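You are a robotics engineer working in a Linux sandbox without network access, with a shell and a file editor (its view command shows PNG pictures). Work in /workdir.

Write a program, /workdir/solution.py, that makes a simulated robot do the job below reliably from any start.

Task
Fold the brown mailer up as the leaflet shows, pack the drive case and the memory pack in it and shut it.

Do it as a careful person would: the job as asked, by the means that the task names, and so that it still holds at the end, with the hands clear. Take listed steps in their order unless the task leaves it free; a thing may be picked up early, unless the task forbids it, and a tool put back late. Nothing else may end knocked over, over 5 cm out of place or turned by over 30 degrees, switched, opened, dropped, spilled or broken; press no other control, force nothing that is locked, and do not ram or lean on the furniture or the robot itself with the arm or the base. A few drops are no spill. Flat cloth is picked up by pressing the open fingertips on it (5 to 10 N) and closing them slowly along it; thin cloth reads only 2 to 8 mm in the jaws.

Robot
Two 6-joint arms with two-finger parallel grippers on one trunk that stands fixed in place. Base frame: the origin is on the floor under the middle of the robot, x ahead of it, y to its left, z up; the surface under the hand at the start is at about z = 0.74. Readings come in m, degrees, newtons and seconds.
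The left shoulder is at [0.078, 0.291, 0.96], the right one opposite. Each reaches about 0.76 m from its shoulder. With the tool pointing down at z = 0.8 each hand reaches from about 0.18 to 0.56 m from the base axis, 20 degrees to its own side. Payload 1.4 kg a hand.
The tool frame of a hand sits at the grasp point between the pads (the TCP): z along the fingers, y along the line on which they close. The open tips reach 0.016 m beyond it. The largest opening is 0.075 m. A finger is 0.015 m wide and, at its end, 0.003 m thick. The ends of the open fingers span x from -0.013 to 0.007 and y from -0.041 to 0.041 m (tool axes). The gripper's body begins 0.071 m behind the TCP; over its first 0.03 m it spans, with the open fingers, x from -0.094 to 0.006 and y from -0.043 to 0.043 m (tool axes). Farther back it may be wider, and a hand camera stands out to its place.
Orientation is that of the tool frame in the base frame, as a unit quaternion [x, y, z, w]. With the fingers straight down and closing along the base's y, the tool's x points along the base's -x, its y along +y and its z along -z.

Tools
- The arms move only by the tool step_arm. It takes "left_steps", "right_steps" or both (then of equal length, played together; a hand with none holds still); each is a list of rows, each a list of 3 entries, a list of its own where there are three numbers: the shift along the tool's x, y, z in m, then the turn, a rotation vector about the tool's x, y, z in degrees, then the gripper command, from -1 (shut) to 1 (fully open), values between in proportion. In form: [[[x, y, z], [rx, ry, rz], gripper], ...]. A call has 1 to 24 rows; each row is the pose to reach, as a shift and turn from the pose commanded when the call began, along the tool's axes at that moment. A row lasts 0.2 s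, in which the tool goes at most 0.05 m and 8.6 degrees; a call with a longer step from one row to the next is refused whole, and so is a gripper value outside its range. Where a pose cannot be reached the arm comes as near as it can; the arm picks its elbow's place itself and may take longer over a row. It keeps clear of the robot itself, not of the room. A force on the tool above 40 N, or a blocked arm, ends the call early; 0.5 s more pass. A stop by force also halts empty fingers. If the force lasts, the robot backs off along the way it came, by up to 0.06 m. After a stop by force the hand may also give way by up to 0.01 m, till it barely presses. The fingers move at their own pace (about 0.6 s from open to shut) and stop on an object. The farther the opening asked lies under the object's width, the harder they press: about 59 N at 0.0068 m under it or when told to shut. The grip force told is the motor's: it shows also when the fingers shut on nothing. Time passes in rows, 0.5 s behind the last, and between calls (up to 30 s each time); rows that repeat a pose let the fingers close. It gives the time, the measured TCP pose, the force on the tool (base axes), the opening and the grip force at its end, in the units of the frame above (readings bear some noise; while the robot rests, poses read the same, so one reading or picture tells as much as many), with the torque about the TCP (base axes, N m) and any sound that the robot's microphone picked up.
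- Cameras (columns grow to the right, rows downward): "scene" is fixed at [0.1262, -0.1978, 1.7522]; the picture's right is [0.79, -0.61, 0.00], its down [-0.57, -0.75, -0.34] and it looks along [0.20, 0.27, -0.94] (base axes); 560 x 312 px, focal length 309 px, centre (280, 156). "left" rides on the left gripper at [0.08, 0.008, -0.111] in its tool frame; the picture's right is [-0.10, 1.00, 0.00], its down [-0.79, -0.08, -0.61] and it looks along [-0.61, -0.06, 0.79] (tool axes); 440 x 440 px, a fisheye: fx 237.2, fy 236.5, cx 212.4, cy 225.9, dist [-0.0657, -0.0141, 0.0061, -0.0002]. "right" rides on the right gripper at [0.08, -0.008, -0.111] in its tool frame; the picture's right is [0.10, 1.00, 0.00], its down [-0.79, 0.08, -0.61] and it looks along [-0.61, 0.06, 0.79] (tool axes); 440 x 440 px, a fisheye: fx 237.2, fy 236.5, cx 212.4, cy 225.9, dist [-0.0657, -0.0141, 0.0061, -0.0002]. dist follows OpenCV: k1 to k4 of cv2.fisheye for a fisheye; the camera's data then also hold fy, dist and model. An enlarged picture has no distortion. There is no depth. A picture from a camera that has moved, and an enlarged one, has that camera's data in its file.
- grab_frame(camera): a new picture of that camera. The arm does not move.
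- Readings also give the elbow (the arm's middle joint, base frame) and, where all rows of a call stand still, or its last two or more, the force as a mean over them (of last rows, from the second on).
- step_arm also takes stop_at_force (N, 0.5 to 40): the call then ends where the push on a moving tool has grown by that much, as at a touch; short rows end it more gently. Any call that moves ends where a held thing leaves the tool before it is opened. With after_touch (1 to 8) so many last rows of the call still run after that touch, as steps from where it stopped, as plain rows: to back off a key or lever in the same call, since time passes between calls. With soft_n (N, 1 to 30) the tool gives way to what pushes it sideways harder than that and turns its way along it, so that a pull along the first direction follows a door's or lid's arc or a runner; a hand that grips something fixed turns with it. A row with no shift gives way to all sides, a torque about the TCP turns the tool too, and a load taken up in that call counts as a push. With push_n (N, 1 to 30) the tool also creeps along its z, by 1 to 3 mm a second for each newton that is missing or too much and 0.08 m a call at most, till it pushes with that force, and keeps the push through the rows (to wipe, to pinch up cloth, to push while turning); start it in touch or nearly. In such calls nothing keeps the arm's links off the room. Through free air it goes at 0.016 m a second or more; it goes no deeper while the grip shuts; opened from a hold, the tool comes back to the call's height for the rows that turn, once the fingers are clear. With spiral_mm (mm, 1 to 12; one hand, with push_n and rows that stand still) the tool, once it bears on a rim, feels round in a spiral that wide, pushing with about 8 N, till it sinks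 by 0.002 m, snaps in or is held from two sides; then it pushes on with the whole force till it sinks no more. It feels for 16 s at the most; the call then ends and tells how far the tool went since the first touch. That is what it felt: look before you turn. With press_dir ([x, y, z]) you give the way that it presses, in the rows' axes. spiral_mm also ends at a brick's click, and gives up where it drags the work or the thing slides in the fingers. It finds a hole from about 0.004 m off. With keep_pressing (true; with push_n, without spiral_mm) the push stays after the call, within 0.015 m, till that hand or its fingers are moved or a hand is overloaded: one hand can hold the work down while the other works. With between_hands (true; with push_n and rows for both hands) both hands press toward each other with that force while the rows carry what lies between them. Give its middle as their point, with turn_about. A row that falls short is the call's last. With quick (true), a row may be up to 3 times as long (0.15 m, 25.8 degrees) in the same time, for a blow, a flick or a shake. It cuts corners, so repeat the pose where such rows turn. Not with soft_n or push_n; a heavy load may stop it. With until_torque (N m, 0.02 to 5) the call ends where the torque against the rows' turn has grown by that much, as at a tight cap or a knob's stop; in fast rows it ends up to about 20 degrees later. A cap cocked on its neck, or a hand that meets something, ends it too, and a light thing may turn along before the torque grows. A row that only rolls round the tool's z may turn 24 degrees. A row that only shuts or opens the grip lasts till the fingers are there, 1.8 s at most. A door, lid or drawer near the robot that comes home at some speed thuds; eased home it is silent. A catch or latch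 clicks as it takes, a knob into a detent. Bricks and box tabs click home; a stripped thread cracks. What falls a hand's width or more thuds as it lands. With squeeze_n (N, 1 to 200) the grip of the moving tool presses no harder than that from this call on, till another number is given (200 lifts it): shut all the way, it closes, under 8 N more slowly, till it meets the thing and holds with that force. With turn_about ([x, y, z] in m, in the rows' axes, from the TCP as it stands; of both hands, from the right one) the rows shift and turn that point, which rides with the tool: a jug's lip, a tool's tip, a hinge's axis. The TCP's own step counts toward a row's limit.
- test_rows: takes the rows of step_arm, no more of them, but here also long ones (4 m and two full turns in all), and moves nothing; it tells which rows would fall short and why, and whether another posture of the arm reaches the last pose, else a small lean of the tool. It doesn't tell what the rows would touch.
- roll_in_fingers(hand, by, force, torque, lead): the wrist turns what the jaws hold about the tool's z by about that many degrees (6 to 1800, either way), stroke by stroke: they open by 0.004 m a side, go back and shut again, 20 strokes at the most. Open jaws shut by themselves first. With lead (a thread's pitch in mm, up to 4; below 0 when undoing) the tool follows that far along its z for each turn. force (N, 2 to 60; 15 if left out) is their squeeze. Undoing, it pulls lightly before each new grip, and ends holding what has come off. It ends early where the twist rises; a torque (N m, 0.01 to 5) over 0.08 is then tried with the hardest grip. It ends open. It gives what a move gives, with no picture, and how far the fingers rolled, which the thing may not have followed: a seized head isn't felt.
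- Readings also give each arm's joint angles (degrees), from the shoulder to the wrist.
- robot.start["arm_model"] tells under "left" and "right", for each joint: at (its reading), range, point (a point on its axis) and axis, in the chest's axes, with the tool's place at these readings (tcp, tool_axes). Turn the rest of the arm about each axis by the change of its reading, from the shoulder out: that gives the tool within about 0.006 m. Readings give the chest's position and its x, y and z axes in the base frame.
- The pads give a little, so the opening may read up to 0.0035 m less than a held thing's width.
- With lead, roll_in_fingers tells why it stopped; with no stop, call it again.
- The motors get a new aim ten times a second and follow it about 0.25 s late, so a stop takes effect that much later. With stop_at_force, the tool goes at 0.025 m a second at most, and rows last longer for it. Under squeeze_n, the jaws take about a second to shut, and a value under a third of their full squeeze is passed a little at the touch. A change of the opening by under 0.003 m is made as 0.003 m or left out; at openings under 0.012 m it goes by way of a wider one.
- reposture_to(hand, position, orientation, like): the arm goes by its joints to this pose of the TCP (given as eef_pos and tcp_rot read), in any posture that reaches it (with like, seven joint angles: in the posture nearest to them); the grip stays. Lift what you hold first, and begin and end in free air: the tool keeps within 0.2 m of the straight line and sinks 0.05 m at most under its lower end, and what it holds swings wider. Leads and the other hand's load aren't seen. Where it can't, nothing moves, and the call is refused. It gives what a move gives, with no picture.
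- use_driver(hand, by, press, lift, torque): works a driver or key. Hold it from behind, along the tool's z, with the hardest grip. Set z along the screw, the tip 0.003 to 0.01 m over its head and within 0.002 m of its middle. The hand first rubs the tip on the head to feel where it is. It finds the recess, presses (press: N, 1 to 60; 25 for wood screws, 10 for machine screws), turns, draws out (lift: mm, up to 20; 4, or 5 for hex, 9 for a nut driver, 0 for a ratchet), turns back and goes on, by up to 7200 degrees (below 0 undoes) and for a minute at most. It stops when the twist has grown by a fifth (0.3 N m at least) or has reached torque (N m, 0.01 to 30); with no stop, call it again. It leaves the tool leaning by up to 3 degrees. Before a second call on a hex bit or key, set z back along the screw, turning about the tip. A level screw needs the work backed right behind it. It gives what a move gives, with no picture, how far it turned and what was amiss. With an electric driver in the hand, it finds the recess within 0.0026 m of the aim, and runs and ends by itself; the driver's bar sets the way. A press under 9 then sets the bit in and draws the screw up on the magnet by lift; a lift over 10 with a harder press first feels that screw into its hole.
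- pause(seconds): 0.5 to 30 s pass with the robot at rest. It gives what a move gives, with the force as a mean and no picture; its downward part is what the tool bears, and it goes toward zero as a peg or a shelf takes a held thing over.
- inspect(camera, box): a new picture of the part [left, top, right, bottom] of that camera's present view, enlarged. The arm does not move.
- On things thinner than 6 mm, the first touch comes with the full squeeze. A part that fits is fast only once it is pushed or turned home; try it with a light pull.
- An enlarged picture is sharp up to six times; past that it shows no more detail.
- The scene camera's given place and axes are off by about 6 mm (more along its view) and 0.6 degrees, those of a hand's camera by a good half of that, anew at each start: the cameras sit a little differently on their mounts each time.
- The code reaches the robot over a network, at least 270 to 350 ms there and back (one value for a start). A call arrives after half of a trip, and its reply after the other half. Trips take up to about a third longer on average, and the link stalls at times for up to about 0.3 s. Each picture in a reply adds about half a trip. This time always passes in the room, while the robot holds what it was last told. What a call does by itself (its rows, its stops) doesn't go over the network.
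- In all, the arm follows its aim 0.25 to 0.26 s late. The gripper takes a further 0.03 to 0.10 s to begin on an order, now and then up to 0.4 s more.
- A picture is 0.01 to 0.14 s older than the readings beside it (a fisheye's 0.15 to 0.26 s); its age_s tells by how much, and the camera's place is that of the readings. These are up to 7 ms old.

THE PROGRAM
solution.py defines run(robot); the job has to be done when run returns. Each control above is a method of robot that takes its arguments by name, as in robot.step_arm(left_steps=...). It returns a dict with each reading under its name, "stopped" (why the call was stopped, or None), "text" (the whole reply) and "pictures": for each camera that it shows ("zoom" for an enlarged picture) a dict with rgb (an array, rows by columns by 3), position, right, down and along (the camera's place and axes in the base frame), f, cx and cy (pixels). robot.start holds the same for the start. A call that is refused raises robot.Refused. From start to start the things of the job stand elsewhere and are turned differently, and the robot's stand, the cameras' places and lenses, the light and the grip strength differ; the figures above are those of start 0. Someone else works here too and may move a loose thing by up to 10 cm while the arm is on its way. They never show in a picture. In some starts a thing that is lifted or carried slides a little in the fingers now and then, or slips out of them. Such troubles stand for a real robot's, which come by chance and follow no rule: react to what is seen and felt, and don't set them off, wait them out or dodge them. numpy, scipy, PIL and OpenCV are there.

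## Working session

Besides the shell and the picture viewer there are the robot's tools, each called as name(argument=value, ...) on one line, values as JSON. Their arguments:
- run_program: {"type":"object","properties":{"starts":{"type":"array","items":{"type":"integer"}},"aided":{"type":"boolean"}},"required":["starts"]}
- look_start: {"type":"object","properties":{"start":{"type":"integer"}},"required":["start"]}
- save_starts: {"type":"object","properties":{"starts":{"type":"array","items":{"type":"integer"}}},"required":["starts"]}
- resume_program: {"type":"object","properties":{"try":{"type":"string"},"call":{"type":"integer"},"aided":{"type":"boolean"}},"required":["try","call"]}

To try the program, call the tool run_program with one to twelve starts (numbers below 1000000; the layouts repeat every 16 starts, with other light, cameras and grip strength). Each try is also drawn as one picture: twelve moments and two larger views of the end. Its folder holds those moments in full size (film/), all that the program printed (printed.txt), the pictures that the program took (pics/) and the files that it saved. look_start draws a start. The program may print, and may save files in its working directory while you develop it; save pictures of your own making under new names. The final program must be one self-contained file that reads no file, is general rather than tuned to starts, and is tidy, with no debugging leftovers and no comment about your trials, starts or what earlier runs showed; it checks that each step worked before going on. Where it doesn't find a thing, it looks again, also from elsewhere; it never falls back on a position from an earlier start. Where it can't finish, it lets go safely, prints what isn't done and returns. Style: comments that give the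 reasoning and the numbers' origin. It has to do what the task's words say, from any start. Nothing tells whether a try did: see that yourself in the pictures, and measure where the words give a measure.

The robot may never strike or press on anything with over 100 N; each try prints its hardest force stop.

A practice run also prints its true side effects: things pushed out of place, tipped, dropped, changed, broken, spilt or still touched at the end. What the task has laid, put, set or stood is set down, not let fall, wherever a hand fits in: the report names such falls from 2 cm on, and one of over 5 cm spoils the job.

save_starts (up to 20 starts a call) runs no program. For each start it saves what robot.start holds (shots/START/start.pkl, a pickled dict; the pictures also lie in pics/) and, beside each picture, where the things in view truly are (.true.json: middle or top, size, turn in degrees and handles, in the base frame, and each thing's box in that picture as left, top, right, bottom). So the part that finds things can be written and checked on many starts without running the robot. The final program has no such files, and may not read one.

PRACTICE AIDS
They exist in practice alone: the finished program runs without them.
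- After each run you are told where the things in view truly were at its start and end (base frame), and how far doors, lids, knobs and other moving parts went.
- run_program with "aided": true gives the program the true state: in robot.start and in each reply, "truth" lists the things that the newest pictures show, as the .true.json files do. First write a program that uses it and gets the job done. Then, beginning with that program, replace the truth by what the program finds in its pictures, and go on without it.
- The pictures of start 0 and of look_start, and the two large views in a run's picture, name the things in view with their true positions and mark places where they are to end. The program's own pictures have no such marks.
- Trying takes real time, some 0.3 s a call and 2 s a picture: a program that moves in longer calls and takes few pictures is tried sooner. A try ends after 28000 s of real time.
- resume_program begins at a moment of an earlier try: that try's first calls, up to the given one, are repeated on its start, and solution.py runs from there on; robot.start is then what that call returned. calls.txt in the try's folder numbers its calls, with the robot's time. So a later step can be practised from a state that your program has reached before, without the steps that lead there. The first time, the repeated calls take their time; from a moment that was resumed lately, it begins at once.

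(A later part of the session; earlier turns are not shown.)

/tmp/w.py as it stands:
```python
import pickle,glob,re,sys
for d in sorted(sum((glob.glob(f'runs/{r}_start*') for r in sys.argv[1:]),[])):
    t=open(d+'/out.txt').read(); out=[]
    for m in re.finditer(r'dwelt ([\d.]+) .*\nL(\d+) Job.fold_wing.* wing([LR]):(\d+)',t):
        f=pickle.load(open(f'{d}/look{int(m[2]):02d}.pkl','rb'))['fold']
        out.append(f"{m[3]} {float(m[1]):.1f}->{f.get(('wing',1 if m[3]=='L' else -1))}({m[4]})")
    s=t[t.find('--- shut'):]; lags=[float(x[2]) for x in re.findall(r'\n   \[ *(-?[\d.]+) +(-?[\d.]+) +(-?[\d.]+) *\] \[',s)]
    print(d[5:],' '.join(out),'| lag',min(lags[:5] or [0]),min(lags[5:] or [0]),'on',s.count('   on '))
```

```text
truly, parts that move: brown mailer left back ear turns from 90 (shut) to 0 (open) degrees: 0 at the start, -25.6 to 139.8 on the way, 89.5 at the end; brown mailer left wall top turns from 90 (shut) to 0 (open) degrees: 0 at the start, 0 to 97.3 on the way, 92.8 at the end; brown mailer left outer wall turns from 90 (shut) to 0 (open) degrees: -0 at the start, -0.1 to 90.4 on the way, 89.6 at the end; brown mailer left lid wing turns from 90 (shut) to 0 (open) degrees: 0 at the start, 0 to 153.7 on the way, 91.4 at the end; brown mailer left inner wall turns from 90 (shut) to 0 (open) degrees: 0 at the start, 0 to 107.5 on the way, 86.5 at the end; brown mailer right front ear turns from 90 (shut) to 0 (open) degrees: -0 at the start, -24.9 to 143.4 on the way, 89.5 at the end; brown mailer right outer wall turns from 90 (shut) to 0 (open) degrees: -0 at the start, -0 to 90.4 on the way, 89.5 at the end; brown mailer back wall turns from 90 (shut) to 0 (open) degrees: -0 at the start, -0.1 to 146.9 on the way, 91.2 at the end
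The mailer is folded, packed and shut.

start 318: the program ran to its end; ended at 981 s after 479 calls; force stops 0; side effects: none; picture: runs/107_start318/film.png
truly, at the start (base frame, m): brown mailer middle [0.34, -0.059, 0.741], turned -136.0 degrees; drive case middle [0.331, 0.363, 0.748], turned 44.0 degrees; brown mailer inside top [0.343, -0.062, 0.743], turned -136.0 degrees; memory pack middle [0.355, -0.35, 0.748], turned 66.0 degrees; brown mailer right back ear middle [0.316, -0.197, 0.741], turned to 0.0 degrees (shut 90.0, open 0.0); brown mailer right lid wing middle [0.381, -0.252, 0.741], turned to 0.0 degrees (shut 90.0, open 0.0); brown mailer back wall middle [0.399, -0.12, 0.741], turned to -0.0 degrees (shut 90.0, open 0.0); brown mailer right outer wall middle [0.251, -0.145, 0.741], turned to -0.0 degrees (shut 90.0, open 0.0); brown mailer right wall top middle [0.227, -0.168, 0.741], turned to 0.0 degrees (shut 90.0, open 0.0); brown mailer lid middle [0.456, -0.179, 0.741], turned to -0.0 degrees (shut 90.0, open 0.0); brown mailer front wall middle [0.282, 0.002, 0.741], turned to 0.0 degrees (shut 90.0, open 0.0); brown mailer right inner wall middle [0.203, -0.191, 0.741], turned to 0.0 degrees (shut 90.0, open 0.0); brown mailer left front ear middle [0.365, 0.08, 0.741], turned to -0.0 degrees (shut 90.0, open 0.0); brown mailer tuck flap middle [0.511, -0.236, 0.741], turned to -0.0 degrees (shut 90.0, open 0.0); brown mailer right front ear middle [0.201, -0.078, 0.741], turned to -0.0 degrees (shut 90.0, open 0.0); brown mailer left outer wall middle [0.43, 0.027, 0.741], turned to -0.0 degrees (shut 90.0, open 0.0)
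truly, at the end (base frame, m): brown mailer right wall top middle [0.429, -0.095, 0.802], turned to 91.3 degrees (shut 90.0, open 0.0); brown mailer right outer wall middle [0.429, -0.098, 0.772], turned to 89.5 degrees (shut 90.0, open 0.0); brown mailer right inner wall middle [0.429, -0.091, 0.772], turned to 88.0 degrees (shut 90.0, open 0.0); brown mailer left wall top middle [0.429, 0.086, 0.802], turned to 93.2 degrees (shut 90.0, open 0.0); brown mailer left outer wall middle [0.429, 0.089, 0.772], turned to 89.6 degrees (shut 90.0, open 0.0); brown mailer left inner wall middle [0.429, 0.082, 0.772], turned to 86.2 degrees (shut 90.0, open 0.0); brown mailer left lid wing middle [0.43, 0.078, 0.778], turned to 89.3 degrees (shut 90.0, open 0.0); brown mailer lid middle [0.43, -0.004, 0.8], turned to 91.3 degrees (shut 90.0, open 0.0); brown mailer back wall middle [0.483, -0.004, 0.772], turned to 91.2 degrees (shut 90.0, open 0.0); brown mailer tuck flap middle [0.378, -0.004, 0.771], turned to 88.3 degrees (shut 90.0, open 0.0); brown mailer front wall middle [0.375, -0.004, 0.772], turned to 89.2 degrees (shut 90.0, open 0.0); mailer leaflet middle [0.727, -0.069, 0.873], turned -92.0 degrees
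truly, parts that move: brown mailer right back ear turns from 90 (shut) to 0 (open) degrees: 0 at the start, -24.8 to 140 on the way, 89.5 at the end; brown mailer right lid wing turns from 90 (shut) to 0 (open) degrees: 0 at the start, 0 to 152.2 on the way, 90.3 at the end; brown mailer back wall turns from 90 (shut) to 0 (open) degrees: -0 at the start, -0.1 to 146.7 on the way, 91.2 at the end; brown mailer right outer wall turns from 90 (shut) to 0 (open) degrees: -0 at the start, -0 to 90.4 on the way, 89.5 at the end; brown mailer right wall top turns from 90 (shut) to 0 (open) degrees: 0 at the start, 0 to 99.9 on the way, 91.3 at the end; brown mailer lid turns from 90 (shut) to 0 (open) degrees: -0 at the start, -2 to 91.4 on the way, 91.3 at the end; brown mailer front wall turns from 90 (shut) to 0 (open) degrees: 0 at the start, 0 to 145.5 on the way, 89.2 at the end; brown mailer right inner wall turns from 90 (shut) to 0 (open) degrees: 0 at the start, -0.1 to 105.8 on the way, 88 at the end
The mailer is folded, packed and shut.

start 319: the program ran to its end; ended at 989 s after 495 calls; force stops 0; side effects: none; picture: runs/107_start319/film.png
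truly, at the start (base frame, m): brown mailer middle [0.358, -0.137, 0.741], turned -48.0 degrees; drive case middle [0.315, 0.313, 0.748], turned -173.0 degrees; brown mailer inside top [0.361, -0.135, 0.743], turned -48.0 degrees; memory pack middle [0.293, -0.359, 0.748], turned 133.0 degrees; brown mailer left inner wall middle [0.23, 0.005, 0.741], turned to 0.0 degrees (shut 90.0, open 0.0); brown mailer left wall top middle [0.252, -0.02, 0.741], turned to 0.0 degrees (shut 90.0, open 0.0); brown mailer right front ear middle [0.372, -0.277, 0.741], turned to -0.0 degrees (shut 90.0, open 0.0); brown mailer left outer wall middle [0.275, -0.045, 0.741], turned to -0.0 degrees (shut 90.0, open 0.0); brown mailer left back ear middle [0.344, 0.003, 0.741], turned to 0.0 degrees (shut 90.0, open 0.0); brown mailer front wall middle [0.295, -0.193, 0.741], turned to 0.0 degrees (shut 90.0, open 0.0); brown mailer left front ear middle [0.22, -0.108, 0.741], turned to -0.0 degrees (shut 90.0, open 0.0); brown mailer right outer wall middle [0.44, -0.23, 0.741], turned to -0.0 degrees (shut 90.0, open 0.0); brown mailer left lid wing middle [0.413, 0.052, 0.741], turned to 0.0 degrees (shut 90.0, open 0.0); brown mailer right wall top middle [0.463, -0.255, 0.741], turned to 0.0 degrees (shut 90.0, open 0.0); brown mailer right inner wall middle [0.485, -0.28, 0.741], turned to 0.0 degrees (shut 90.0, open 0.0); brown mailer back wall middle [0.421, -0.081, 0.741], turned to -0.0 degrees (shut 90.0, open 0.0)
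truly, at the end (base frame, m): brown mailer right wall top middle [0.426, -0.09, 0.802], turned to 90.9 degrees (shut 90.0, open 0.0); brown mailer right outer wall middle [0.426, -0.093, 0.772], turned to 89.5 degrees (shut 90.0, open 0.0); brown mailer right lid wing middle [0.427, -0.081, 0.778], turned to 90.1 degrees (shut 90.0, open 0.0); brown mailer left wall top middle [0.425, 0.091, 0.802], turned to 92.8 degrees (shut 90.0, open 0.0); brown mailer left outer wall middle [0.425, 0.094, 0.772], turned to 89.6 degrees (shut 90.0, open 0.0); brown mailer left inner wall middle [0.425, 0.087, 0.772], turned to 86.5 degrees (shut 90.0, open 0.0); brown mailer lid middle [0.426, 0.001, 0.8], turned to 91.3 degrees (shut 90.0, open 0.0); brown mailer back wall middle [0.479, 0.001, 0.772], turned to 91.2 degrees (shut 90.0, open 0.0); brown mailer tuck flap middle [0.374, 0.0, 0.771], turned to 88.3 degrees (shut 90.0, open 0.0); brown mailer front wall middle [0.371, 0.0, 0.772], turned to 89.2 degrees (shut 90.0, open 0.0); mailer leaflet middle [0.715, -0.113, 0.873], turned -100.0 degrees
truly, parts that move: brown mailer left inner wall turns from 90 (shut) to 0 (open) degrees: 0 at the start, 0 to 108.8 on the way, 86.5 at the end; brown mailer left wall top turns from 90 (shut) to 0 (open) degrees: 0 at the start, 0 to 98.1 on the way, 92.8 at the end; brown mailer right front ear turns from 90 (shut) to 0 (open) degrees: -0 at the start, -24 to 143.8 on the way, 89.5 at the end; brown mailer left outer wall turns from 90 (shut) to 0 (open) degrees: -0 at the start, -0.1 to 90.4 on the way, 89.6 at the end; brown mailer left back ear turns from 90 (shut) to 0 (open) degrees: 0 at the start, -23.5 to 143 on the way, 89.5 at the end; brown mailer front wall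 turns from 90 (shut) to 0 (open) degrees: 0 at the start, 0 to 145 on the way, 89.2 at the end; brown mailer left front ear turns from 90 (shut) to 0 (open) degrees: -0 at the start, -24 to 139.7 on the way, 89.5 at the end; brown mailer right outer wall turns from 90 (shut) to 0 (open) degrees: -0 at the start, -0 to 90.4 on the way, 89.5 at the end
The mailer is folded, packed and shut.

start 320: the program ran to its end; ended at 950 s after 459 calls; force stops 0; side effects: none; picture: runs/107_start320/film.png
truly, at the start (base frame, m): brown mailer middle [0.354, 0.054, 0.741], turned -101.0 degrees; drive case middle [0.408, 0.379, 0.748], turned 37.0 degrees; brown mailer inside top [0.358, 0.053, 0.743], turned -101.0 degrees; memory pack middle [0.419, -0.237, 0.748], turned 175.0 degrees; brown mailer right wall top middle [0.323, -0.101, 0.741], turned to 0.0 degrees (shut 90.0, open 0.0); brown mailer right outer wall middle [0.33, -0.068, 0.741], turned to -0.0 degrees (shut 90.0, open 0.0); brown mailer right inner wall middle [0.317, -0.134, 0.741], turned to 0.0 degrees (shut 90.0, open 0.0); brown mailer right front ear middle [0.25, -0.041, 0.741], turned to -0.0 degrees (shut 90.0, open 0.0); brown mailer right back ear middle [0.413, -0.074, 0.741], turned to 0.0 degrees (shut 90.0, open 0.0); brown mailer left front ear middle [0.295, 0.182, 0.741], turned to -0.0 degrees (shut 90.0, open 0.0); brown mailer left inner wall middle [0.391, 0.241, 0.741], turned to 0.0 degrees (shut 90.0, open 0.0); brown mailer left wall top middle [0.385, 0.209, 0.741], turned to 0.0 degrees (shut 90.0, open 0.0); brown mailer left outer wall middle [0.378, 0.175, 0.741], turned to -0.0 degrees (shut 90.0, open 0.0); brown mailer front wall middle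 [0.271, 0.07, 0.741], turned to 0.0 degrees (shut 90.0, open 0.0); brown mailer back wall middle [0.437, 0.037, 0.741], turned to -0.0 degrees (shut 90.0, open 0.0); brown mailer right lid wing middle [0.498, -0.081, 0.741], turned to 0.0 degrees (shut 90.0, open 0.0)
truly, at the end (base frame, m): brown mailer middle [0.425, 0.003, 0.741], turned -88.0 degrees; brown mailer right wall top middle [0.428, -0.087, 0.802], turned to 91.2 degrees (shut 90.0, open 0.0); brown mailer right outer wall middle [0.428, -0.09, 0.772], turned to 89.6 degrees (shut 90.0, open 0.0); brown mailer right lid wing middle [0.428, -0.079, 0.778], turned to 89.7 degrees (shut 90.0, open 0.0); brown mailer right inner wall middle [0.428, -0.083, 0.772], turned to 88.1 degrees (shut 90.0, open 0.0); brown mailer left wall top middle [0.422, 0.094, 0.803], turned to 90.1 degrees (shut 90.0, open 0.0); brown mailer left outer wall middle [0.422, 0.097, 0.772], turned to 89.5 degrees (shut 90.0, open 0.0); brown mailer left inner wall middle [0.422, 0.09, 0.773], turned to 89.2 degrees (shut 90.0, open 0.0); brown mailer left lid wing middle [0.423, 0.085, 0.778], turned to 91.7 degrees (shut 90.0, open 0.0); brown mailer lid middle [0.425, 0.003, 0.8], turned to 91.3 degrees (shut 90.0, open 0.0); brown mailer back wall middle [0.478, 0.005, 0.772], turned to 91.2 degrees (shut 90.0, open 0.0); brown mailer tuck flap middle [0.373, 0.002, 0.771], turned to 88.3 degrees (shut 90.0, open 0.0); brown mailer front wall middle [0.37, 0.001, 0.772], turned to 89.2 degrees (shut 90.0, open 0.0); mailer leaflet middle [0.766, 0.119, 0.873], turned -82.0 degrees
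truly, parts that move: brown mailer right wall top turns from 90 (shut) to 0 (open) degrees: 0 at the start, 0 to 100 on the way, 91.2 at the end; brown mailer right outer wall turns from 90 (shut) to 0 (open) degrees: -0 at the start, -0 to 90.4 on the way, 89.6 at the end; brown mailer right inner wall turns from 90 (shut) to 0 (open) degrees: 0 at the start, 0 to 110.4 on the way, 88.1 at the end; brown mailer right front ear turns from 90 (shut) to 0 (open) degrees: -0 at the start, -21.7 to 139.4 on the way, 89.5 at the end; brown mailer right back ear turns from 90 (shut) to 0 (open) degrees: 0 at the start, -23.9 to 141.7 on the way, 89.5 at the end; brown mailer left front ear turns from 90 (shut) to 0 (open) degrees: -0 at the start, -21.7 to 140.9 on the way, 89.5 at the end; brown mailer left inner wall turns from 90 (shut) to 0 (open) degrees: 0 at the start, 0 to 107.8 on the way, 89.2 at the end; brown mailer left wall top turns from 90 (shut) to 0 (open) degrees: 0 at the start, 0 to 97.8 on the way, 90.1 at the end
The mailer is folded, packed and shut.

start 321: the program ran to its end; ended at 950 s after 465 calls; force stops 0; side effects: none; picture: runs/107_start321/film.png
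truly, at the start (base frame, m): brown mailer middle [0.447, -0.158, 0.741], turned -55.0 degrees; drive case middle [0.471, 0.293, 0.748], turned -29.0 degrees; brown mailer inside top [0.45, -0.156, 0.743], turned -55.0 degrees; memory pack middle [0.501, -0.435, 0.748], turned -10.0 degrees; brown mailer right front ear middle [0.444, -0.299, 0.741], turned to -0.0 degrees (shut 90.0, open 0.0)
truly, at the end (base frame, m): brown mailer right wall top middle [0.423, -0.097, 0.802], turned to 91.5 degrees (shut 90.0, open 0.0); brown mailer right outer wall middle [0.423, -0.1, 0.772], turned to 89.5 degrees (shut 90.0, open 0.0); brown mailer right lid wing middle [0.424, -0.089, 0.778], turned to 89.9 degrees (shut 90.0, open 0.0); brown mailer left wall top middle [0.42, 0.083, 0.802], turned to 93.6 degrees (shut 90.0, open 0.0); brown mailer left outer wall middle [0.42, 0.087, 0.772], turned to 89.6 degrees (shut 90.0, open 0.0); brown mailer left inner wall middle [0.42, 0.08, 0.772], turned to 85.7 degrees (shut 90.0, open 0.0); brown mailer left lid wing middle [0.421, 0.076, 0.778], turned to 89.0 degrees (shut 90.0, open 0.0); brown mailer lid middle [0.422, -0.007, 0.8], turned to 91.3 degrees (shut 90.0, open 0.0); brown mailer back wall middle [0.475, -0.006, 0.772], turned to 91.2 degrees (shut 90.0, open 0.0); brown mailer tuck flap middle [0.37, -0.008, 0.771], turned to 88.3 degrees (shut 90.0, open 0.0); brown mailer front wall middle [0.367, -0.008, 0.772], turned to 89.2 degrees (shut 90.0, open 0.0); mailer leaflet middle [0.839, -0.032, 0.873], turned -81.0 degrees
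truly, parts that move: brown mailer right front ear turns from 90 (shut) to 0 (open) degrees: -0 at the start, -25.1 to 142.1 on the way, 89.5 at the end; brown mailer front wall turns from 90 (shut) to 0 (open) degrees: 0 at the start, 0 to 145.4 on the way, 89.2 at the end; brown mailer right outer wall turns from 90 (shut) to 0 (open) degrees: -0 at the start, -0 to 90.4 on the way, 89.5 at the end; brown mailer right wall top turns from 90 (shut) to 0 (open) degrees: 0 at the start, 0 to 99.8 on the way, 91.5 at the end; brown mailer right inner wall turns from 90 (shut) to 0 (open) degrees: 0 at the start, 0 to 105.4 on the way, 87.9 at the end; brown mailer left front ear turns from 90 (shut) to 0 (open) degrees: -0 at the start, -25.1 to 142.5 on the way, 89.5 at the end; brown mailer right back ear turns from 90 (shut) to 0 (open) degrees: 0 at the start, -23.5 to 143.1 on the way, 89.5 at the end; brown mailer left back ear turns from 90 (shut) to 0 (open) degrees: 0 at the start, -23.5 to 140.9 on the way, 89.5 at the end
The mailer is folded, packed and shut.

start 322: the program ran to its end; ended at 1037 s after 519 calls; force stops 0; side effects: none; picture: runs/107_start322/film.png
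truly, at the start (base frame, m): brown mailer middle [0.499, -0.13, 0.741], turned 33.0 degrees; drive case middle [0.515, 0.312, 0.748], turned -113.0 degrees; brown mailer inside top [0.497, -0.127, 0.743], turned 33.0 degrees; memory pack middle [0.518, -0.355, 0.748], turned -94.0 degrees; brown mailer left inner wall middle [0.34, -0.235, 0.741], turned to 0.0 degrees (shut 90.0, open 0.0); brown mailer left front ear middle [0.45, -0.262, 0.741], turned to -0.0 degrees (shut 90.0, open 0.0); brown mailer left wall top middle [0.367, -0.217, 0.741], turned to 0.0 degrees (shut 90.0, open 0.0); brown mailer left outer wall middle [0.396, -0.198, 0.741], turned to -0.0 degrees (shut 90.0, open 0.0); brown mailer tuck flap middle [0.363, 0.076, 0.741], turned to -0.0 degrees (shut 90.0, open 0.0)
truly, at the end (base frame, m): brown mailer middle [0.431, -0.005, 0.741], turned -90.0 degrees; brown mailer right wall top middle [0.432, -0.095, 0.802], turned to 91.5 degrees (shut 90.0, open 0.0); brown mailer right outer wall middle [0.432, -0.099, 0.772], turned to 89.5 degrees (shut 90.0, open 0.0); brown mailer right lid wing middle [0.433, -0.088, 0.778], turned to 89.0 degrees (shut 90.0, open 0.0); brown mailer right inner wall middle [0.432, -0.092, 0.772], turned to 87.8 degrees (shut 90.0, open 0.0); brown mailer left wall top middle [0.431, 0.085, 0.802], turned to 93.6 degrees (shut 90.0, open 0.0); brown mailer left outer wall middle [0.431, 0.088, 0.772], turned to 89.6 degrees (shut 90.0, open 0.0); brown mailer left inner wall middle [0.431, 0.081, 0.772], turned to 85.8 degrees (shut 90.0, open 0.0); brown mailer left lid wing middle [0.432, 0.077, 0.778], turned to 90.5 degrees (shut 90.0, open 0.0); brown mailer lid middle [0.432, -0.005, 0.8],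 turned to 91.3 degrees (shut 90.0, open 0.0); brown mailer back wall middle [0.485, -0.005, 0.772], turned to 91.2 degrees (shut 90.0, open 0.0); brown mailer tuck flap middle [0.38, -0.006, 0.771], turned to 88.3 degrees (shut 90.0, open 0.0); brown mailer front wall middle [0.377, -0.006, 0.772], turned to 89.2 degrees (shut 90.0, open 0.0); mailer leaflet middle [0.856, -0.046, 0.873], turned -90.0 degrees
truly, parts that move: brown mailer left inner wall turns from 90 (shut) to 0 (open) degrees: 0 at the start, 0 to 111.5 on the way, 85.8 at the end; brown mailer left front ear turns from 90 (shut) to 0 (open) degrees: -0 at the start, -22.7 to 140.7 on the way, 89.5 at the end; brown mailer left wall top turns from 90 (shut) to 0 (open) degrees: 0 at the start, 0 to 94.9 on the way, 93.6 at the end; brown mailer left outer wall turns from 90 (shut) to 0 (open) degrees: -0 at the start, -0.1 to 90.4 on the way, 89.6 at the end; brown mailer tuck flap turns from 90 (shut) to 0 (open) degrees: -0 at the start, -1.3 to 129.5 on the way, 88.3 at the end; brown mailer left back ear turns from 90 (shut) to 0 (open) degrees: 0 at the start, -23.8 to 139.1 on the way, 89.5 at the end; brown mailer front wall turns from 90 (shut) to 0 (open) degrees: 0 at the start, 0 to 144.6 on the way, 89.2 at the end; brown mailer lid turns from 90 (shut) to 0 (open) degrees: -0 at the start, -1.2 to 91.3 on the way, 91.3 at the end
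The mailer is folded, packed and shut.

start 323: the program ran to its end; ended at 943 s after 458 calls; force stops 0; side effects: none; picture: runs/107_start323/film.png
truly, at the start (base frame, m): brown mailer middle [0.383, -0.011, 0.741], turned -82.0 degrees; drive case middle [0.408, 0.301, 0.748], turned -161.0 degrees; brown mailer inside top [0.387, -0.01, 0.743], turned -82.0 degrees; memory pack middle [0.384, -0.375, 0.748], turned -52.0 degrees; brown mailer left front ear middle [0.286, 0.091, 0.741], turned to -0.0 degrees (shut 90.0, open 0.0); brown mailer left outer wall middle [0.367, 0.112, 0.741], turned to -0.0 degrees (shut 90.0, open 0.0); brown mailer left wall top middle [0.363, 0.146, 0.741], turned to 0.0 degrees (shut 90.0, open 0.0); brown mailer left inner wall middle [0.358, 0.179, 0.741], turned to 0.0 degrees (shut 90.0, open 0.0); brown mailer left back ear middle [0.451, 0.113, 0.741], turned to 0.0 degrees (shut 90.0, open 0.0); brown mailer front wall middle [0.3, -0.022, 0.741], turned to 0.0 degrees (shut 90.0, open 0.0); brown mailer right front ear middle [0.316, -0.135, 0.741], turned to -0.0 degrees (shut 90.0, open 0.0); brown mailer back wall middle [0.467, 0.0, 0.741], turned to -0.0 degrees (shut 90.0, open 0.0); brown mailer right outer wall middle [0.4, -0.134, 0.741], turned to -0.0 degrees (shut 90.0, open 0.0); brown mailer right wall top middle [0.404, -0.167, 0.741], turned to 0.0 degrees (shut 90.0, open 0.0); brown mailer right inner wall middle [0.408, -0.2, 0.741], turned to 0.0 degrees (shut 90.0, open 0.0); brown mailer left lid wing middle [0.536, 0.114, 0.741], turned to 0.0 degrees (shut 90.0, open 0.0)
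truly, at the end (base frame, m): brown mailer middle [0.433, -0.004, 0.741], turned -89.0 degrees; brown mailer right wall top middle [0.435, -0.095, 0.802], turned to 91.4 degrees (shut 90.0, open 0.0); brown mailer right outer wall middle [0.435, -0.098, 0.772], turned to 89.5 degrees (shut 90.0, open 0.0); brown mailer right lid wing middle [0.436, -0.087, 0.778], turned to 89.5 degrees (shut 90.0, open 0.0); brown mailer right inner wall middle [0.435, -0.091, 0.772], turned to 87.9 degrees (shut 90.0, open 0.0); brown mailer right front ear middle [0.404, -0.095, 0.771], turned to 89.5 degrees (shut 90.0, open 0.0); brown mailer left wall top middle [0.432, 0.086, 0.802], turned to 93.6 degrees (shut 90.0, open 0.0); brown mailer left outer wall middle [0.432, 0.089, 0.772], turned to 89.6 degrees (shut 90.0, open 0.0); brown mailer left inner wall middle [0.432, 0.082, 0.772], turned to 85.7 degrees (shut 90.0, open 0.0); brown mailer left lid wing middle [0.433, 0.077, 0.778], turned to 90.5 degrees (shut 90.0, open 0.0); brown mailer lid middle [0.434, -0.004, 0.8], turned to 91.3 degrees (shut 90.0, open 0.0); brown mailer back wall middle [0.487, -0.004, 0.772], turned to 91.2 degrees (shut 90.0, open 0.0); brown mailer tuck flap middle [0.382, -0.005, 0.771], turned to 88.3 degrees (shut 90.0, open 0.0); brown mailer front wall middle [0.379, -0.005, 0.772], turned to 89.2 degrees (shut 90.0, open 0.0); mailer leaflet middle [0.761, -0.103, 0.873], turned -91.0 degrees
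truly, parts that move: brown mailer left front ear turns from 90 (shut) to 0 (open) degrees: -0 at the start, -22 to 139.5 on the way, 89.5 at the end; brown mailer left outer wall turns from 90 (shut) to 0 (open) degrees: -0 at the start, -0.1 to 90.4 on the way, 89.6 at the end; brown mailer left wall top turns from 90 (shut) to 0 (open) degrees: 0 at the start, 0 to 97.9 on the way, 93.6 at the end; brown mailer left inner wall turns from 90 (shut) to 0 (open) degrees: 0 at the start, 0 to 111.1 on the way, 85.7 at the end; brown mailer left back ear turns from 90 (shut) to 0 (open) degrees: 0 at the start, -26.1 to 140.9 on the way, 89.5 at the end; brown mailer front wall turns from 90 (shut) to 0 (open) degrees: 0 at the start, 0 to 144.3 on the way, 89.2 at the end; brown mailer right front ear turns from 90 (shut) to 0 (open) degrees: -0 at the start, -22 to 143.1 on the way, 89.5 at the end; brown mailer back wall turns from 90 (shut) to 0 (open) degrees: -0 at the start, -0.1 to 147.1 on the way, 91.2 at the end
The mailer is folded, packed and shut.
```

```bash
cd /workdir; python3 /tmp/w.py 107; for d in runs/107_*; do echo -n "${d#runs/107_start} "; grep "in box" $d/out.txt | tail -2 | sed 's/in box//' | tr '\n' ' '; grep -E "^inside" $d/out.txt | sed -E 's/.*\] (0\.[0-9]+) .*/\1/' | tr '\n' ' '; grep -c "ridge" $d/out.txt; done
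```

```text
107_start312 L 26.6->91.2(92) R 26.8->90.5(91) | lag -3.1 -6.7 on 1
107_start313 L 26.0->91.6(92) R 26.0->90.5(94) | lag -3.0 -7.3 on 1
107_start314 L 27.4->90.6(93) R 27.0->89.2(90) | lag -4.7 -5.7 on 1
107_start315 L 27.4->89.2(90) R 27.6->90.6(93) | lag 1.0 -7.1 on 1
107_start316 L 27.7->88.8(90) R 25.8->91.3(94) | lag -3.5 -6.8 on 0
107_start317 L 26.3->91.5(96) R 26.5->90.2(91) | lag -1.8 -6.6 on 0
107_start318 L 27.2->89.4(95) R 26.4->90.3(92) | lag -3.4 -7.3 on 0
107_start319 L 26.1->91.2(92) R 27.5->90.2(95) | lag 0.6 -8.7 on 1
107_start320 L 26.0->91.7(99) R 27.6->89.7(90) | lag -1.6 -7.1 on 0
107_start321 L 27.4->87.3(88) R 27.2->89.9(95) | lag -0.1 -9.4 on 0
107_start322 L 28.1->88.7(84) L 26.4->90.5(99) R 27.4->87.2(88) | lag -0.8 -7.7 on 0
107_start323 L 27.3->90.6(91) R 27.0->89.5(94) | lag -1.2 -5.5 on 1
312    memory pack [   2.3  -50.1 -179.7] 0.751 0    drive case [  8.5  23.8 -89.7] 0.751 0 0.85 0.71 2
313    memory pack [   2.2  -51.2 -179.6] 0.751 0    drive case [  7.1  25.7 -89.6] 0.751 0 0.79 0.83 2
314    memory pack [  2.2 -53.5   0.5] 0.751 0    drive case [ 10.2  21.3 -90.5] 0.751 0 0.66 0.83 2
315    memory pack [  4.4 -53.4   0.4] 0.751 0    drive case [  7.8  20.7 -90.6] 0.751 0 0.71 0.75 2
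316    memory pack [  1.6 -51.4   0.7] 0.751 0    drive case [  8.9  26.6 -89.3] 0.751 0 0.76 0.73 2
317    memory pack [  1.  -52.2   0.9] 0.751 0    drive case [  8.4  21.6 -90.1] 0.751 0 0.68 0.81 2
318    memory pack [  1.3 -52.    0.2] 0.751 0    drive case [ 10.3  23.9 -90.8] 0.751 0 0.65 0.83 2
319    memory pack [   4.5  -52.3 -179.8] 0.751 0    drive case [ 7.5 23.7 89.2] 0.751 0 0.77 0.83 2
320    memory pack [   2.6  -52.9 -178.5] 0.751 0    drive case [  9.7  25.  -90.5] 0.751 0 0.77 0.78 2
321    memory pack [  0.  -53.2  -0. ] 0.751 0    drive case [  8.   21.8 -90. ] 0.751 0 0.7 0.75 2
322    memory pack [   2.   -51.  -179.2] 0.751 0    drive case [ 9.3 23.  90.8] 0.751 0 0.82 0.77 2
323    memory pack [  0.3 -50.    0.2] 0.751 0    drive case [ 9.3 24.9 90.2] 0.751 0 0.66 0.83 2
```

View /workdir/runs/107_start322/film.png

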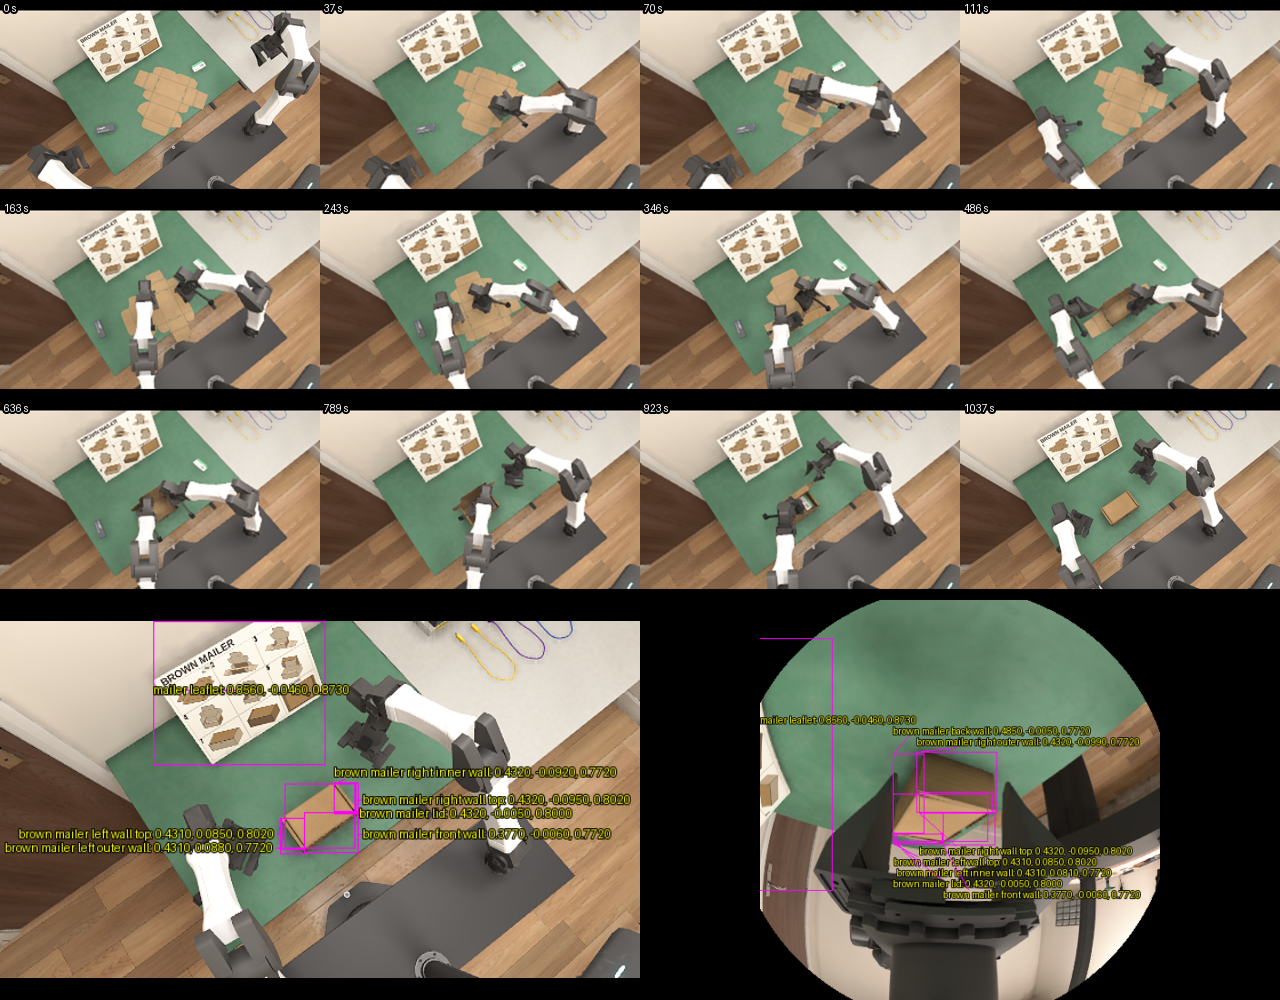

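```bash
cd /workdir; python3 dev/final.py; grep -nE "dbg|truth|pickle|open\(|trial|earlier|\brun(s)? [0-9]|start [0-9]|tried|practice" solution.py; sed -n 1,40p solution.py; grep -n "print(" solution.py; python3 -c "import solution"
```

```text
unused ['_', '__init__', 'run']
undefined []
2507 lines; long: []
"""Folds the brown mailer up as its leaflet shows, packs the memory pack and the drive case, and shuts it.

The arms are soft and their readings are some degrees off, so both are first calibrated with their
own cameras on the flat blank, whose shape is known. From then on the program moves true poses, and
it presses by leading the soft joints. Folded card springs back to 0.6 of the angle it was held at,
so each crease is overbent. Every step is checked, by fitting a model of the half-folded mailer to
three cameras' pictures, by the jaws' opening or by a click, and is begun anew if it failed.
"""
import re
from contextlib import suppress

import cv2
import numpy as np
from scipy.ndimage import map_coordinates
from scipy.spatial import cKDTree
from scipy.spatial.transform import Rotation

# Lengths are in mm throughout; metres appear only where the robot is spoken to.
TABLE = 740.0
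X, Y, Z = np.eye(3)


class Failed(Exception):
    """A step could not be made to work."""


def require(condition, otherwise):
    if not condition:
        raise Failed(otherwise)


# ------------------------------------------------------------------ geometry

def unit(v):
    v = np.asarray(v, float)
    return v / np.linalg.norm(v, axis=-1, keepdims=True)


def cross(a, b):
    """np.cross without its overhead, which would dominate the arm's kinematics."""
1287:            print(f"Calibrating again: {why}.")
2488:                print(f"Trouble in {words}: {why}.")
2495:                print("Not done: " + ", ".join(words for words, *_ in agenda[i:]) + ".")
2497:        print("The mailer is folded, packed and shut.")
2505:        print(f"Nothing is done: {why}.")
```

run_program(starts=[41008,52001,63010,74003,85012,96005,107014,118007,129016,140009,151018,162011])

```text
start 41008: the program ran to its end; ended at 929 s after 462 calls; force stops 0; side effects: none; picture: runs/108_start41008/film.png
truly, at the start (base frame, m): brown mailer middle [0.354, 0.054, 0.741], turned -101.0 degrees; drive case middle [0.408, 0.379, 0.748], turned 37.0 degrees; brown mailer inside top [0.358, 0.053, 0.743], turned -101.0 degrees; memory pack middle [0.419, -0.237, 0.748], turned 175.0 degrees; brown mailer right wall top middle [0.323, -0.101, 0.741], turned to 0.0 degrees (shut 90.0, open 0.0); brown mailer right outer wall middle [0.33, -0.068, 0.741], turned to -0.0 degrees (shut 90.0, open 0.0); brown mailer right inner wall middle [0.317, -0.134, 0.741], turned to 0.0 degrees (shut 90.0, open 0.0); brown mailer right front ear middle [0.25, -0.041, 0.741], turned to -0.0 degrees (shut 90.0, open 0.0); brown mailer right back ear middle [0.413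, -0.074, 0.741], turned to 0.0 degrees (shut 90.0, open 0.0); brown mailer front wall middle [0.271, 0.07, 0.741], turned to 0.0 degrees (shut 90.0, open 0.0); brown mailer back wall middle [0.437, 0.037, 0.741], turned to -0.0 degrees (shut 90.0, open 0.0); brown mailer right lid wing middle [0.498, -0.081, 0.741], turned to 0.0 degrees (shut 90.0, open 0.0); brown mailer lid middle [0.518, 0.021, 0.741], turned to -0.0 degrees (shut 90.0, open 0.0); brown mailer left outer wall middle [0.378, 0.175, 0.741], turned to -0.0 degrees (shut 90.0, open 0.0); brown mailer left front ear middle [0.295, 0.182, 0.741], turned to -0.0 degrees (shut 90.0, open 0.0); brown mailer left back ear middle [0.458, 0.149, 0.741], turned to 0.0 degrees (shut 90.0, open 0.0)
truly, at the end (base frame, m): brown mailer middle [0.423, 0.004, 0.741], turned -89.0 degrees; brown mailer right wall top middle [0.425, -0.086, 0.802], turned to 91.8 degrees (shut 90.0, open 0.0); brown mailer right outer wall middle [0.426, -0.089, 0.772], turned to 89.5 degrees (shut 90.0, open 0.0); brown mailer right lid wing middle [0.426, -0.078, 0.778], turned to 89.4 degrees (shut 90.0, open 0.0); brown mailer right inner wall middle [0.425, -0.082, 0.772], turned to 87.5 degrees (shut 90.0, open 0.0); brown mailer left wall top middle [0.421, 0.094, 0.802], turned to 93.5 degrees (shut 90.0, open 0.0); brown mailer left outer wall middle [0.421, 0.098, 0.772], turned to 89.6 degrees (shut 90.0, open 0.0); brown mailer left inner wall middle [0.421, 0.091, 0.772], turned to 85.8 degrees (shut 90.0, open 0.0); brown mailer left front ear middle [0.39, 0.093, 0.771], turned to 89.5 degrees (shut 90.0, open 0.0); brown mailer left lid wing middle [0.422, 0.086, 0.778], turned to 91.5 degrees (shut 90.0, open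 0.0); brown mailer lid middle [0.423, 0.004, 0.8], turned to 91.3 degrees (shut 90.0, open 0.0); brown mailer back wall middle [0.477, 0.005, 0.772], turned to 91.2 degrees (shut 90.0, open 0.0); brown mailer tuck flap middle [0.372, 0.003, 0.771], turned to 88.3 degrees (shut 90.0, open 0.0); brown mailer front wall middle [0.369, 0.003, 0.772], turned to 89.2 degrees (shut 90.0, open 0.0); mailer leaflet middle [0.766, 0.118, 0.873], turned -82.0 degrees; yellow plug middle [0.614, -0.593, 0.745], turned -86.0 degrees
truly, parts that move: brown mailer right wall top turns from 90 (shut) to 0 (open) degrees: 0 at the start, 0 to 99 on the way, 91.8 at the end; brown mailer right outer wall turns from 90 (shut) to 0 (open) degrees: -0 at the start, -0 to 90.4 on the way, 89.5 at the end; brown mailer right inner wall turns from 90 (shut) to 0 (open) degrees: 0 at the start, 0 to 106.2 on the way, 87.5 at the end; brown mailer right front ear turns from 90 (shut) to 0 (open) degrees: -0 at the start, -22.5 to 139 on the way, 89.5 at the end; brown mailer right back ear turns from 90 (shut) to 0 (open) degrees: 0 at the start, -23.3 to 142.6 on the way, 89.5 at the end; brown mailer front wall turns from 90 (shut) to 0 (open) degrees: 0 at the start, 0 to 144.5 on the way, 89.2 at the end; brown mailer back wall turns from 90 (shut) to 0 (open) degrees: -0 at the start, -0.1 to 146.2 on the way, 91.2 at the end; brown mailer right lid wing turns from 90 (shut) to 0 (open) degrees: 0 at the start, 0 to 150.5 on the way, 89.4 at the end
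The mailer is folded, packed and shut.

start 52001: the program ran to its end; ended at 940 s after 471 calls; force stops 0; side effects: none; picture: runs/108_start52001/film.png
truly, at the start (base frame, m): brown mailer middle [0.447, -0.158, 0.741], turned -55.0 degrees; drive case middle [0.471, 0.293, 0.748], turned -29.0 degrees; brown mailer inside top [0.45, -0.156, 0.743], turned -55.0 degrees; memory pack middle [0.501, -0.435, 0.748], turned -10.0 degrees; brown mailer right front ear middle [0.444, -0.299, 0.741], turned to -0.0 degrees (shut 90.0, open 0.0)
truly, at the end (base frame, m): brown mailer right wall top middle [0.419, -0.094, 0.802], turned to 91.2 degrees (shut 90.0, open 0.0); brown mailer right outer wall middle [0.419, -0.098, 0.772], turned to 89.6 degrees (shut 90.0, open 0.0); brown mailer right lid wing middle [0.42, -0.086, 0.778], turned to 90.4 degrees (shut 90.0, open 0.0); brown mailer left wall top middle [0.421, 0.086, 0.802], turned to 93.6 degrees (shut 90.0, open 0.0); brown mailer left outer wall middle [0.421, 0.089, 0.772], turned to 89.6 degrees (shut 90.0, open 0.0); brown mailer left inner wall middle [0.421, 0.082, 0.772], turned to 85.7 degrees (shut 90.0, open 0.0); brown mailer lid middle [0.42, -0.004, 0.8], turned to 91.2 degrees (shut 90.0, open 0.0); brown mailer back wall middle [0.473, -0.005, 0.772], turned to 91.2 degrees (shut 90.0, open 0.0); brown mailer tuck flap middle [0.368, -0.004, 0.771], turned to 88.4 degrees (shut 90.0, open 0.0); brown mailer front wall middle [0.365, -0.004, 0.772], turned to 89.2 degrees (shut 90.0, open 0.0); mailer leaflet middle [0.839, -0.032, 0.873], turned -81.0 degrees
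truly, parts that move: brown mailer right front ear turns from 90 (shut) to 0 (open) degrees: -0 at the start, -23 to 142.9 on the way, 89.5 at the end; brown mailer front wall turns from 90 (shut) to 0 (open) degrees: 0 at the start, 0 to 144.7 on the way, 89.2 at the end; brown mailer right outer wall turns from 90 (shut) to 0 (open) degrees: -0 at the start, -0 to 90.4 on the way, 89.6 at the end; brown mailer right wall top turns from 90 (shut) to 0 (open) degrees: 0 at the start, 0 to 99.9 on the way, 91.2 at the end; brown mailer right inner wall turns from 90 (shut) to 0 (open) degrees: 0 at the start, 0 to 110.6 on the way, 88.1 at the end; brown mailer left front ear turns from 90 (shut) to 0 (open) degrees: -0 at the start, -23 to 141.5 on the way, 89.5 at the end; brown mailer right back ear turns from 90 (shut) to 0 (open) degrees: 0 at the start, -24.4 to 143.8 on the way, 89.5 at the end; brown mailer left back ear turns from 90 (shut) to 0 (open) degrees: 0 at the start, -24.4 to 141.8 on the way, 89.5 at the end
The mailer is folded, packed and shut.

start 63010: the program ran to its end; ended at 1026 s after 507 calls; force stops 0; side effects: none; picture: runs/108_start63010/film.png
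truly, at the start (base frame, m): brown mailer middle [0.499, -0.13, 0.741], turned 33.0 degrees; drive case middle [0.515, 0.312, 0.748], turned -113.0 degrees; brown mailer inside top [0.497, -0.127, 0.743], turned 33.0 degrees; memory pack middle [0.518, -0.355, 0.748], turned -94.0 degrees; brown mailer left inner wall middle [0.34, -0.235, 0.741], turned to 0.0 degrees (shut 90.0, open 0.0); brown mailer left wall top middle [0.367, -0.217, 0.741], turned to 0.0 degrees (shut 90.0, open 0.0); brown mailer left front ear middle [0.45, -0.262, 0.741], turned to -0.0 degrees (shut 90.0, open 0.0); brown mailer left outer wall middle [0.396, -0.198, 0.741], turned to -0.0 degrees (shut 90.0, open 0.0); brown mailer tuck flap middle [0.363, 0.076, 0.741], turned to -0.0 degrees (shut 90.0, open 0.0)
truly, at the end (base frame, m): brown mailer right wall top middle [0.429, -0.093, 0.802], turned to 91.3 degrees (shut 90.0, open 0.0); brown mailer right outer wall middle [0.429, -0.096, 0.772], turned to 89.5 degrees (shut 90.0, open 0.0); brown mailer right inner wall middle [0.429, -0.089, 0.772], turned to 88.0 degrees (shut 90.0, open 0.0); brown mailer left wall top middle [0.426, 0.088, 0.802], turned to 93.6 degrees (shut 90.0, open 0.0); brown mailer left outer wall middle [0.425, 0.091, 0.772], turned to 89.6 degrees (shut 90.0, open 0.0); brown mailer left inner wall middle [0.426, 0.084, 0.772], turned to 85.7 degrees (shut 90.0, open 0.0); brown mailer lid middle [0.427, -0.002, 0.8], turned to 91.3 degrees (shut 90.0, open 0.0); brown mailer back wall middle [0.481, -0.002, 0.772], turned to 91.2 degrees (shut 90.0, open 0.0); brown mailer front wall middle [0.373, -0.003, 0.772], turned to 89.2 degrees (shut 90.0, open 0.0); mailer leaflet middle [0.856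, -0.046, 0.873], turned -90.0 degrees
truly, parts that move: brown mailer left inner wall turns from 90 (shut) to 0 (open) degrees: 0 at the start, 0 to 110.8 on the way, 85.7 at the end; brown mailer left wall top turns from 90 (shut) to 0 (open) degrees: 0 at the start, 0 to 94.9 on the way, 93.6 at the end; brown mailer left front ear turns from 90 (shut) to 0 (open) degrees: -0 at the start, -19.9 to 139.6 on the way, 89.5 at the end; brown mailer left outer wall turns from 90 (shut) to 0 (open) degrees: -0 at the start, -0.1 to 90.5 on the way, 89.6 at the end; brown mailer tuck flap turns from 90 (shut) to 0 (open) degrees: -0 at the start, -1.7 to 126.7 on the way, 88.3 at the end; brown mailer left back ear turns from 90 (shut) to 0 (open) degrees: 0 at the start, -26.2 to 138.3 on the way, 89.5 at the end; brown mailer front wall turns from 90 (shut) to 0 (open) degrees: 0 at the start, 0 to 143.6 on the way, 89.2 at the end; brown mailer lid turns from 90 (shut) to 0 (open) degrees: -0 at the start, -2.6 to 91.3 on the way, 91.3 at the end
The mailer is folded, packed and shut.

start 74003: the program ran to its end; ended at 895 s after 455 calls; force stops 0; side effects: none; picture: runs/108_start74003/film.png
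truly, at the start (base frame, m): brown mailer middle [0.383, -0.011, 0.741], turned -83.0 degrees; drive case middle [0.408, 0.301, 0.748], turned -161.0 degrees; brown mailer inside top [0.387, -0.011, 0.743], turned -83.0 degrees; memory pack middle [0.384, -0.375, 0.748], turned -52.0 degrees; brown mailer right front ear middle [0.316, -0.135, 0.741], turned to -0.0 degrees (shut 90.0, open 0.0); brown mailer right outer wall middle [0.4, -0.134, 0.741], turned to -0.0 degrees (shut 90.0, open 0.0); brown mailer right wall top middle [0.404, -0.168, 0.741], turned to 0.0 degrees (shut 90.0, open 0.0); brown mailer front wall middle [0.3, -0.022, 0.741], turned to 0.0 degrees (shut 90.0, open 0.0); brown mailer right inner wall middle [0.408, -0.201, 0.741], turned to 0.0 degrees (shut 90.0, open 0.0); brown mailer left front ear middle [0.286, 0.091, 0.741], turned to -0.0 degrees (shut 90.0, open 0.0); brown mailer left wall top middle [0.363, 0.145, 0.741], turned to 0.0 degrees (shut 90.0, open 0.0); brown mailer left outer wall middle [0.367, 0.112, 0.741], turned to -0.0 degrees (shut 90.0, open 0.0); brown mailer left inner wall middle [0.358, 0.178, 0.741], turned to 0.0 degrees (shut 90.0, open 0.0); brown mailer right back ear middle [0.481, -0.113, 0.741], turned to 0.0 degrees (shut 90.0, open 0.0); brown mailer left back ear middle [0.451, 0.112, 0.741], turned to 0.0 degrees (shut 90.0, open 0.0); brown mailer back wall middle [0.467, 0.0, 0.741], turned to -0.0 degrees (shut 90.0, open 0.0)
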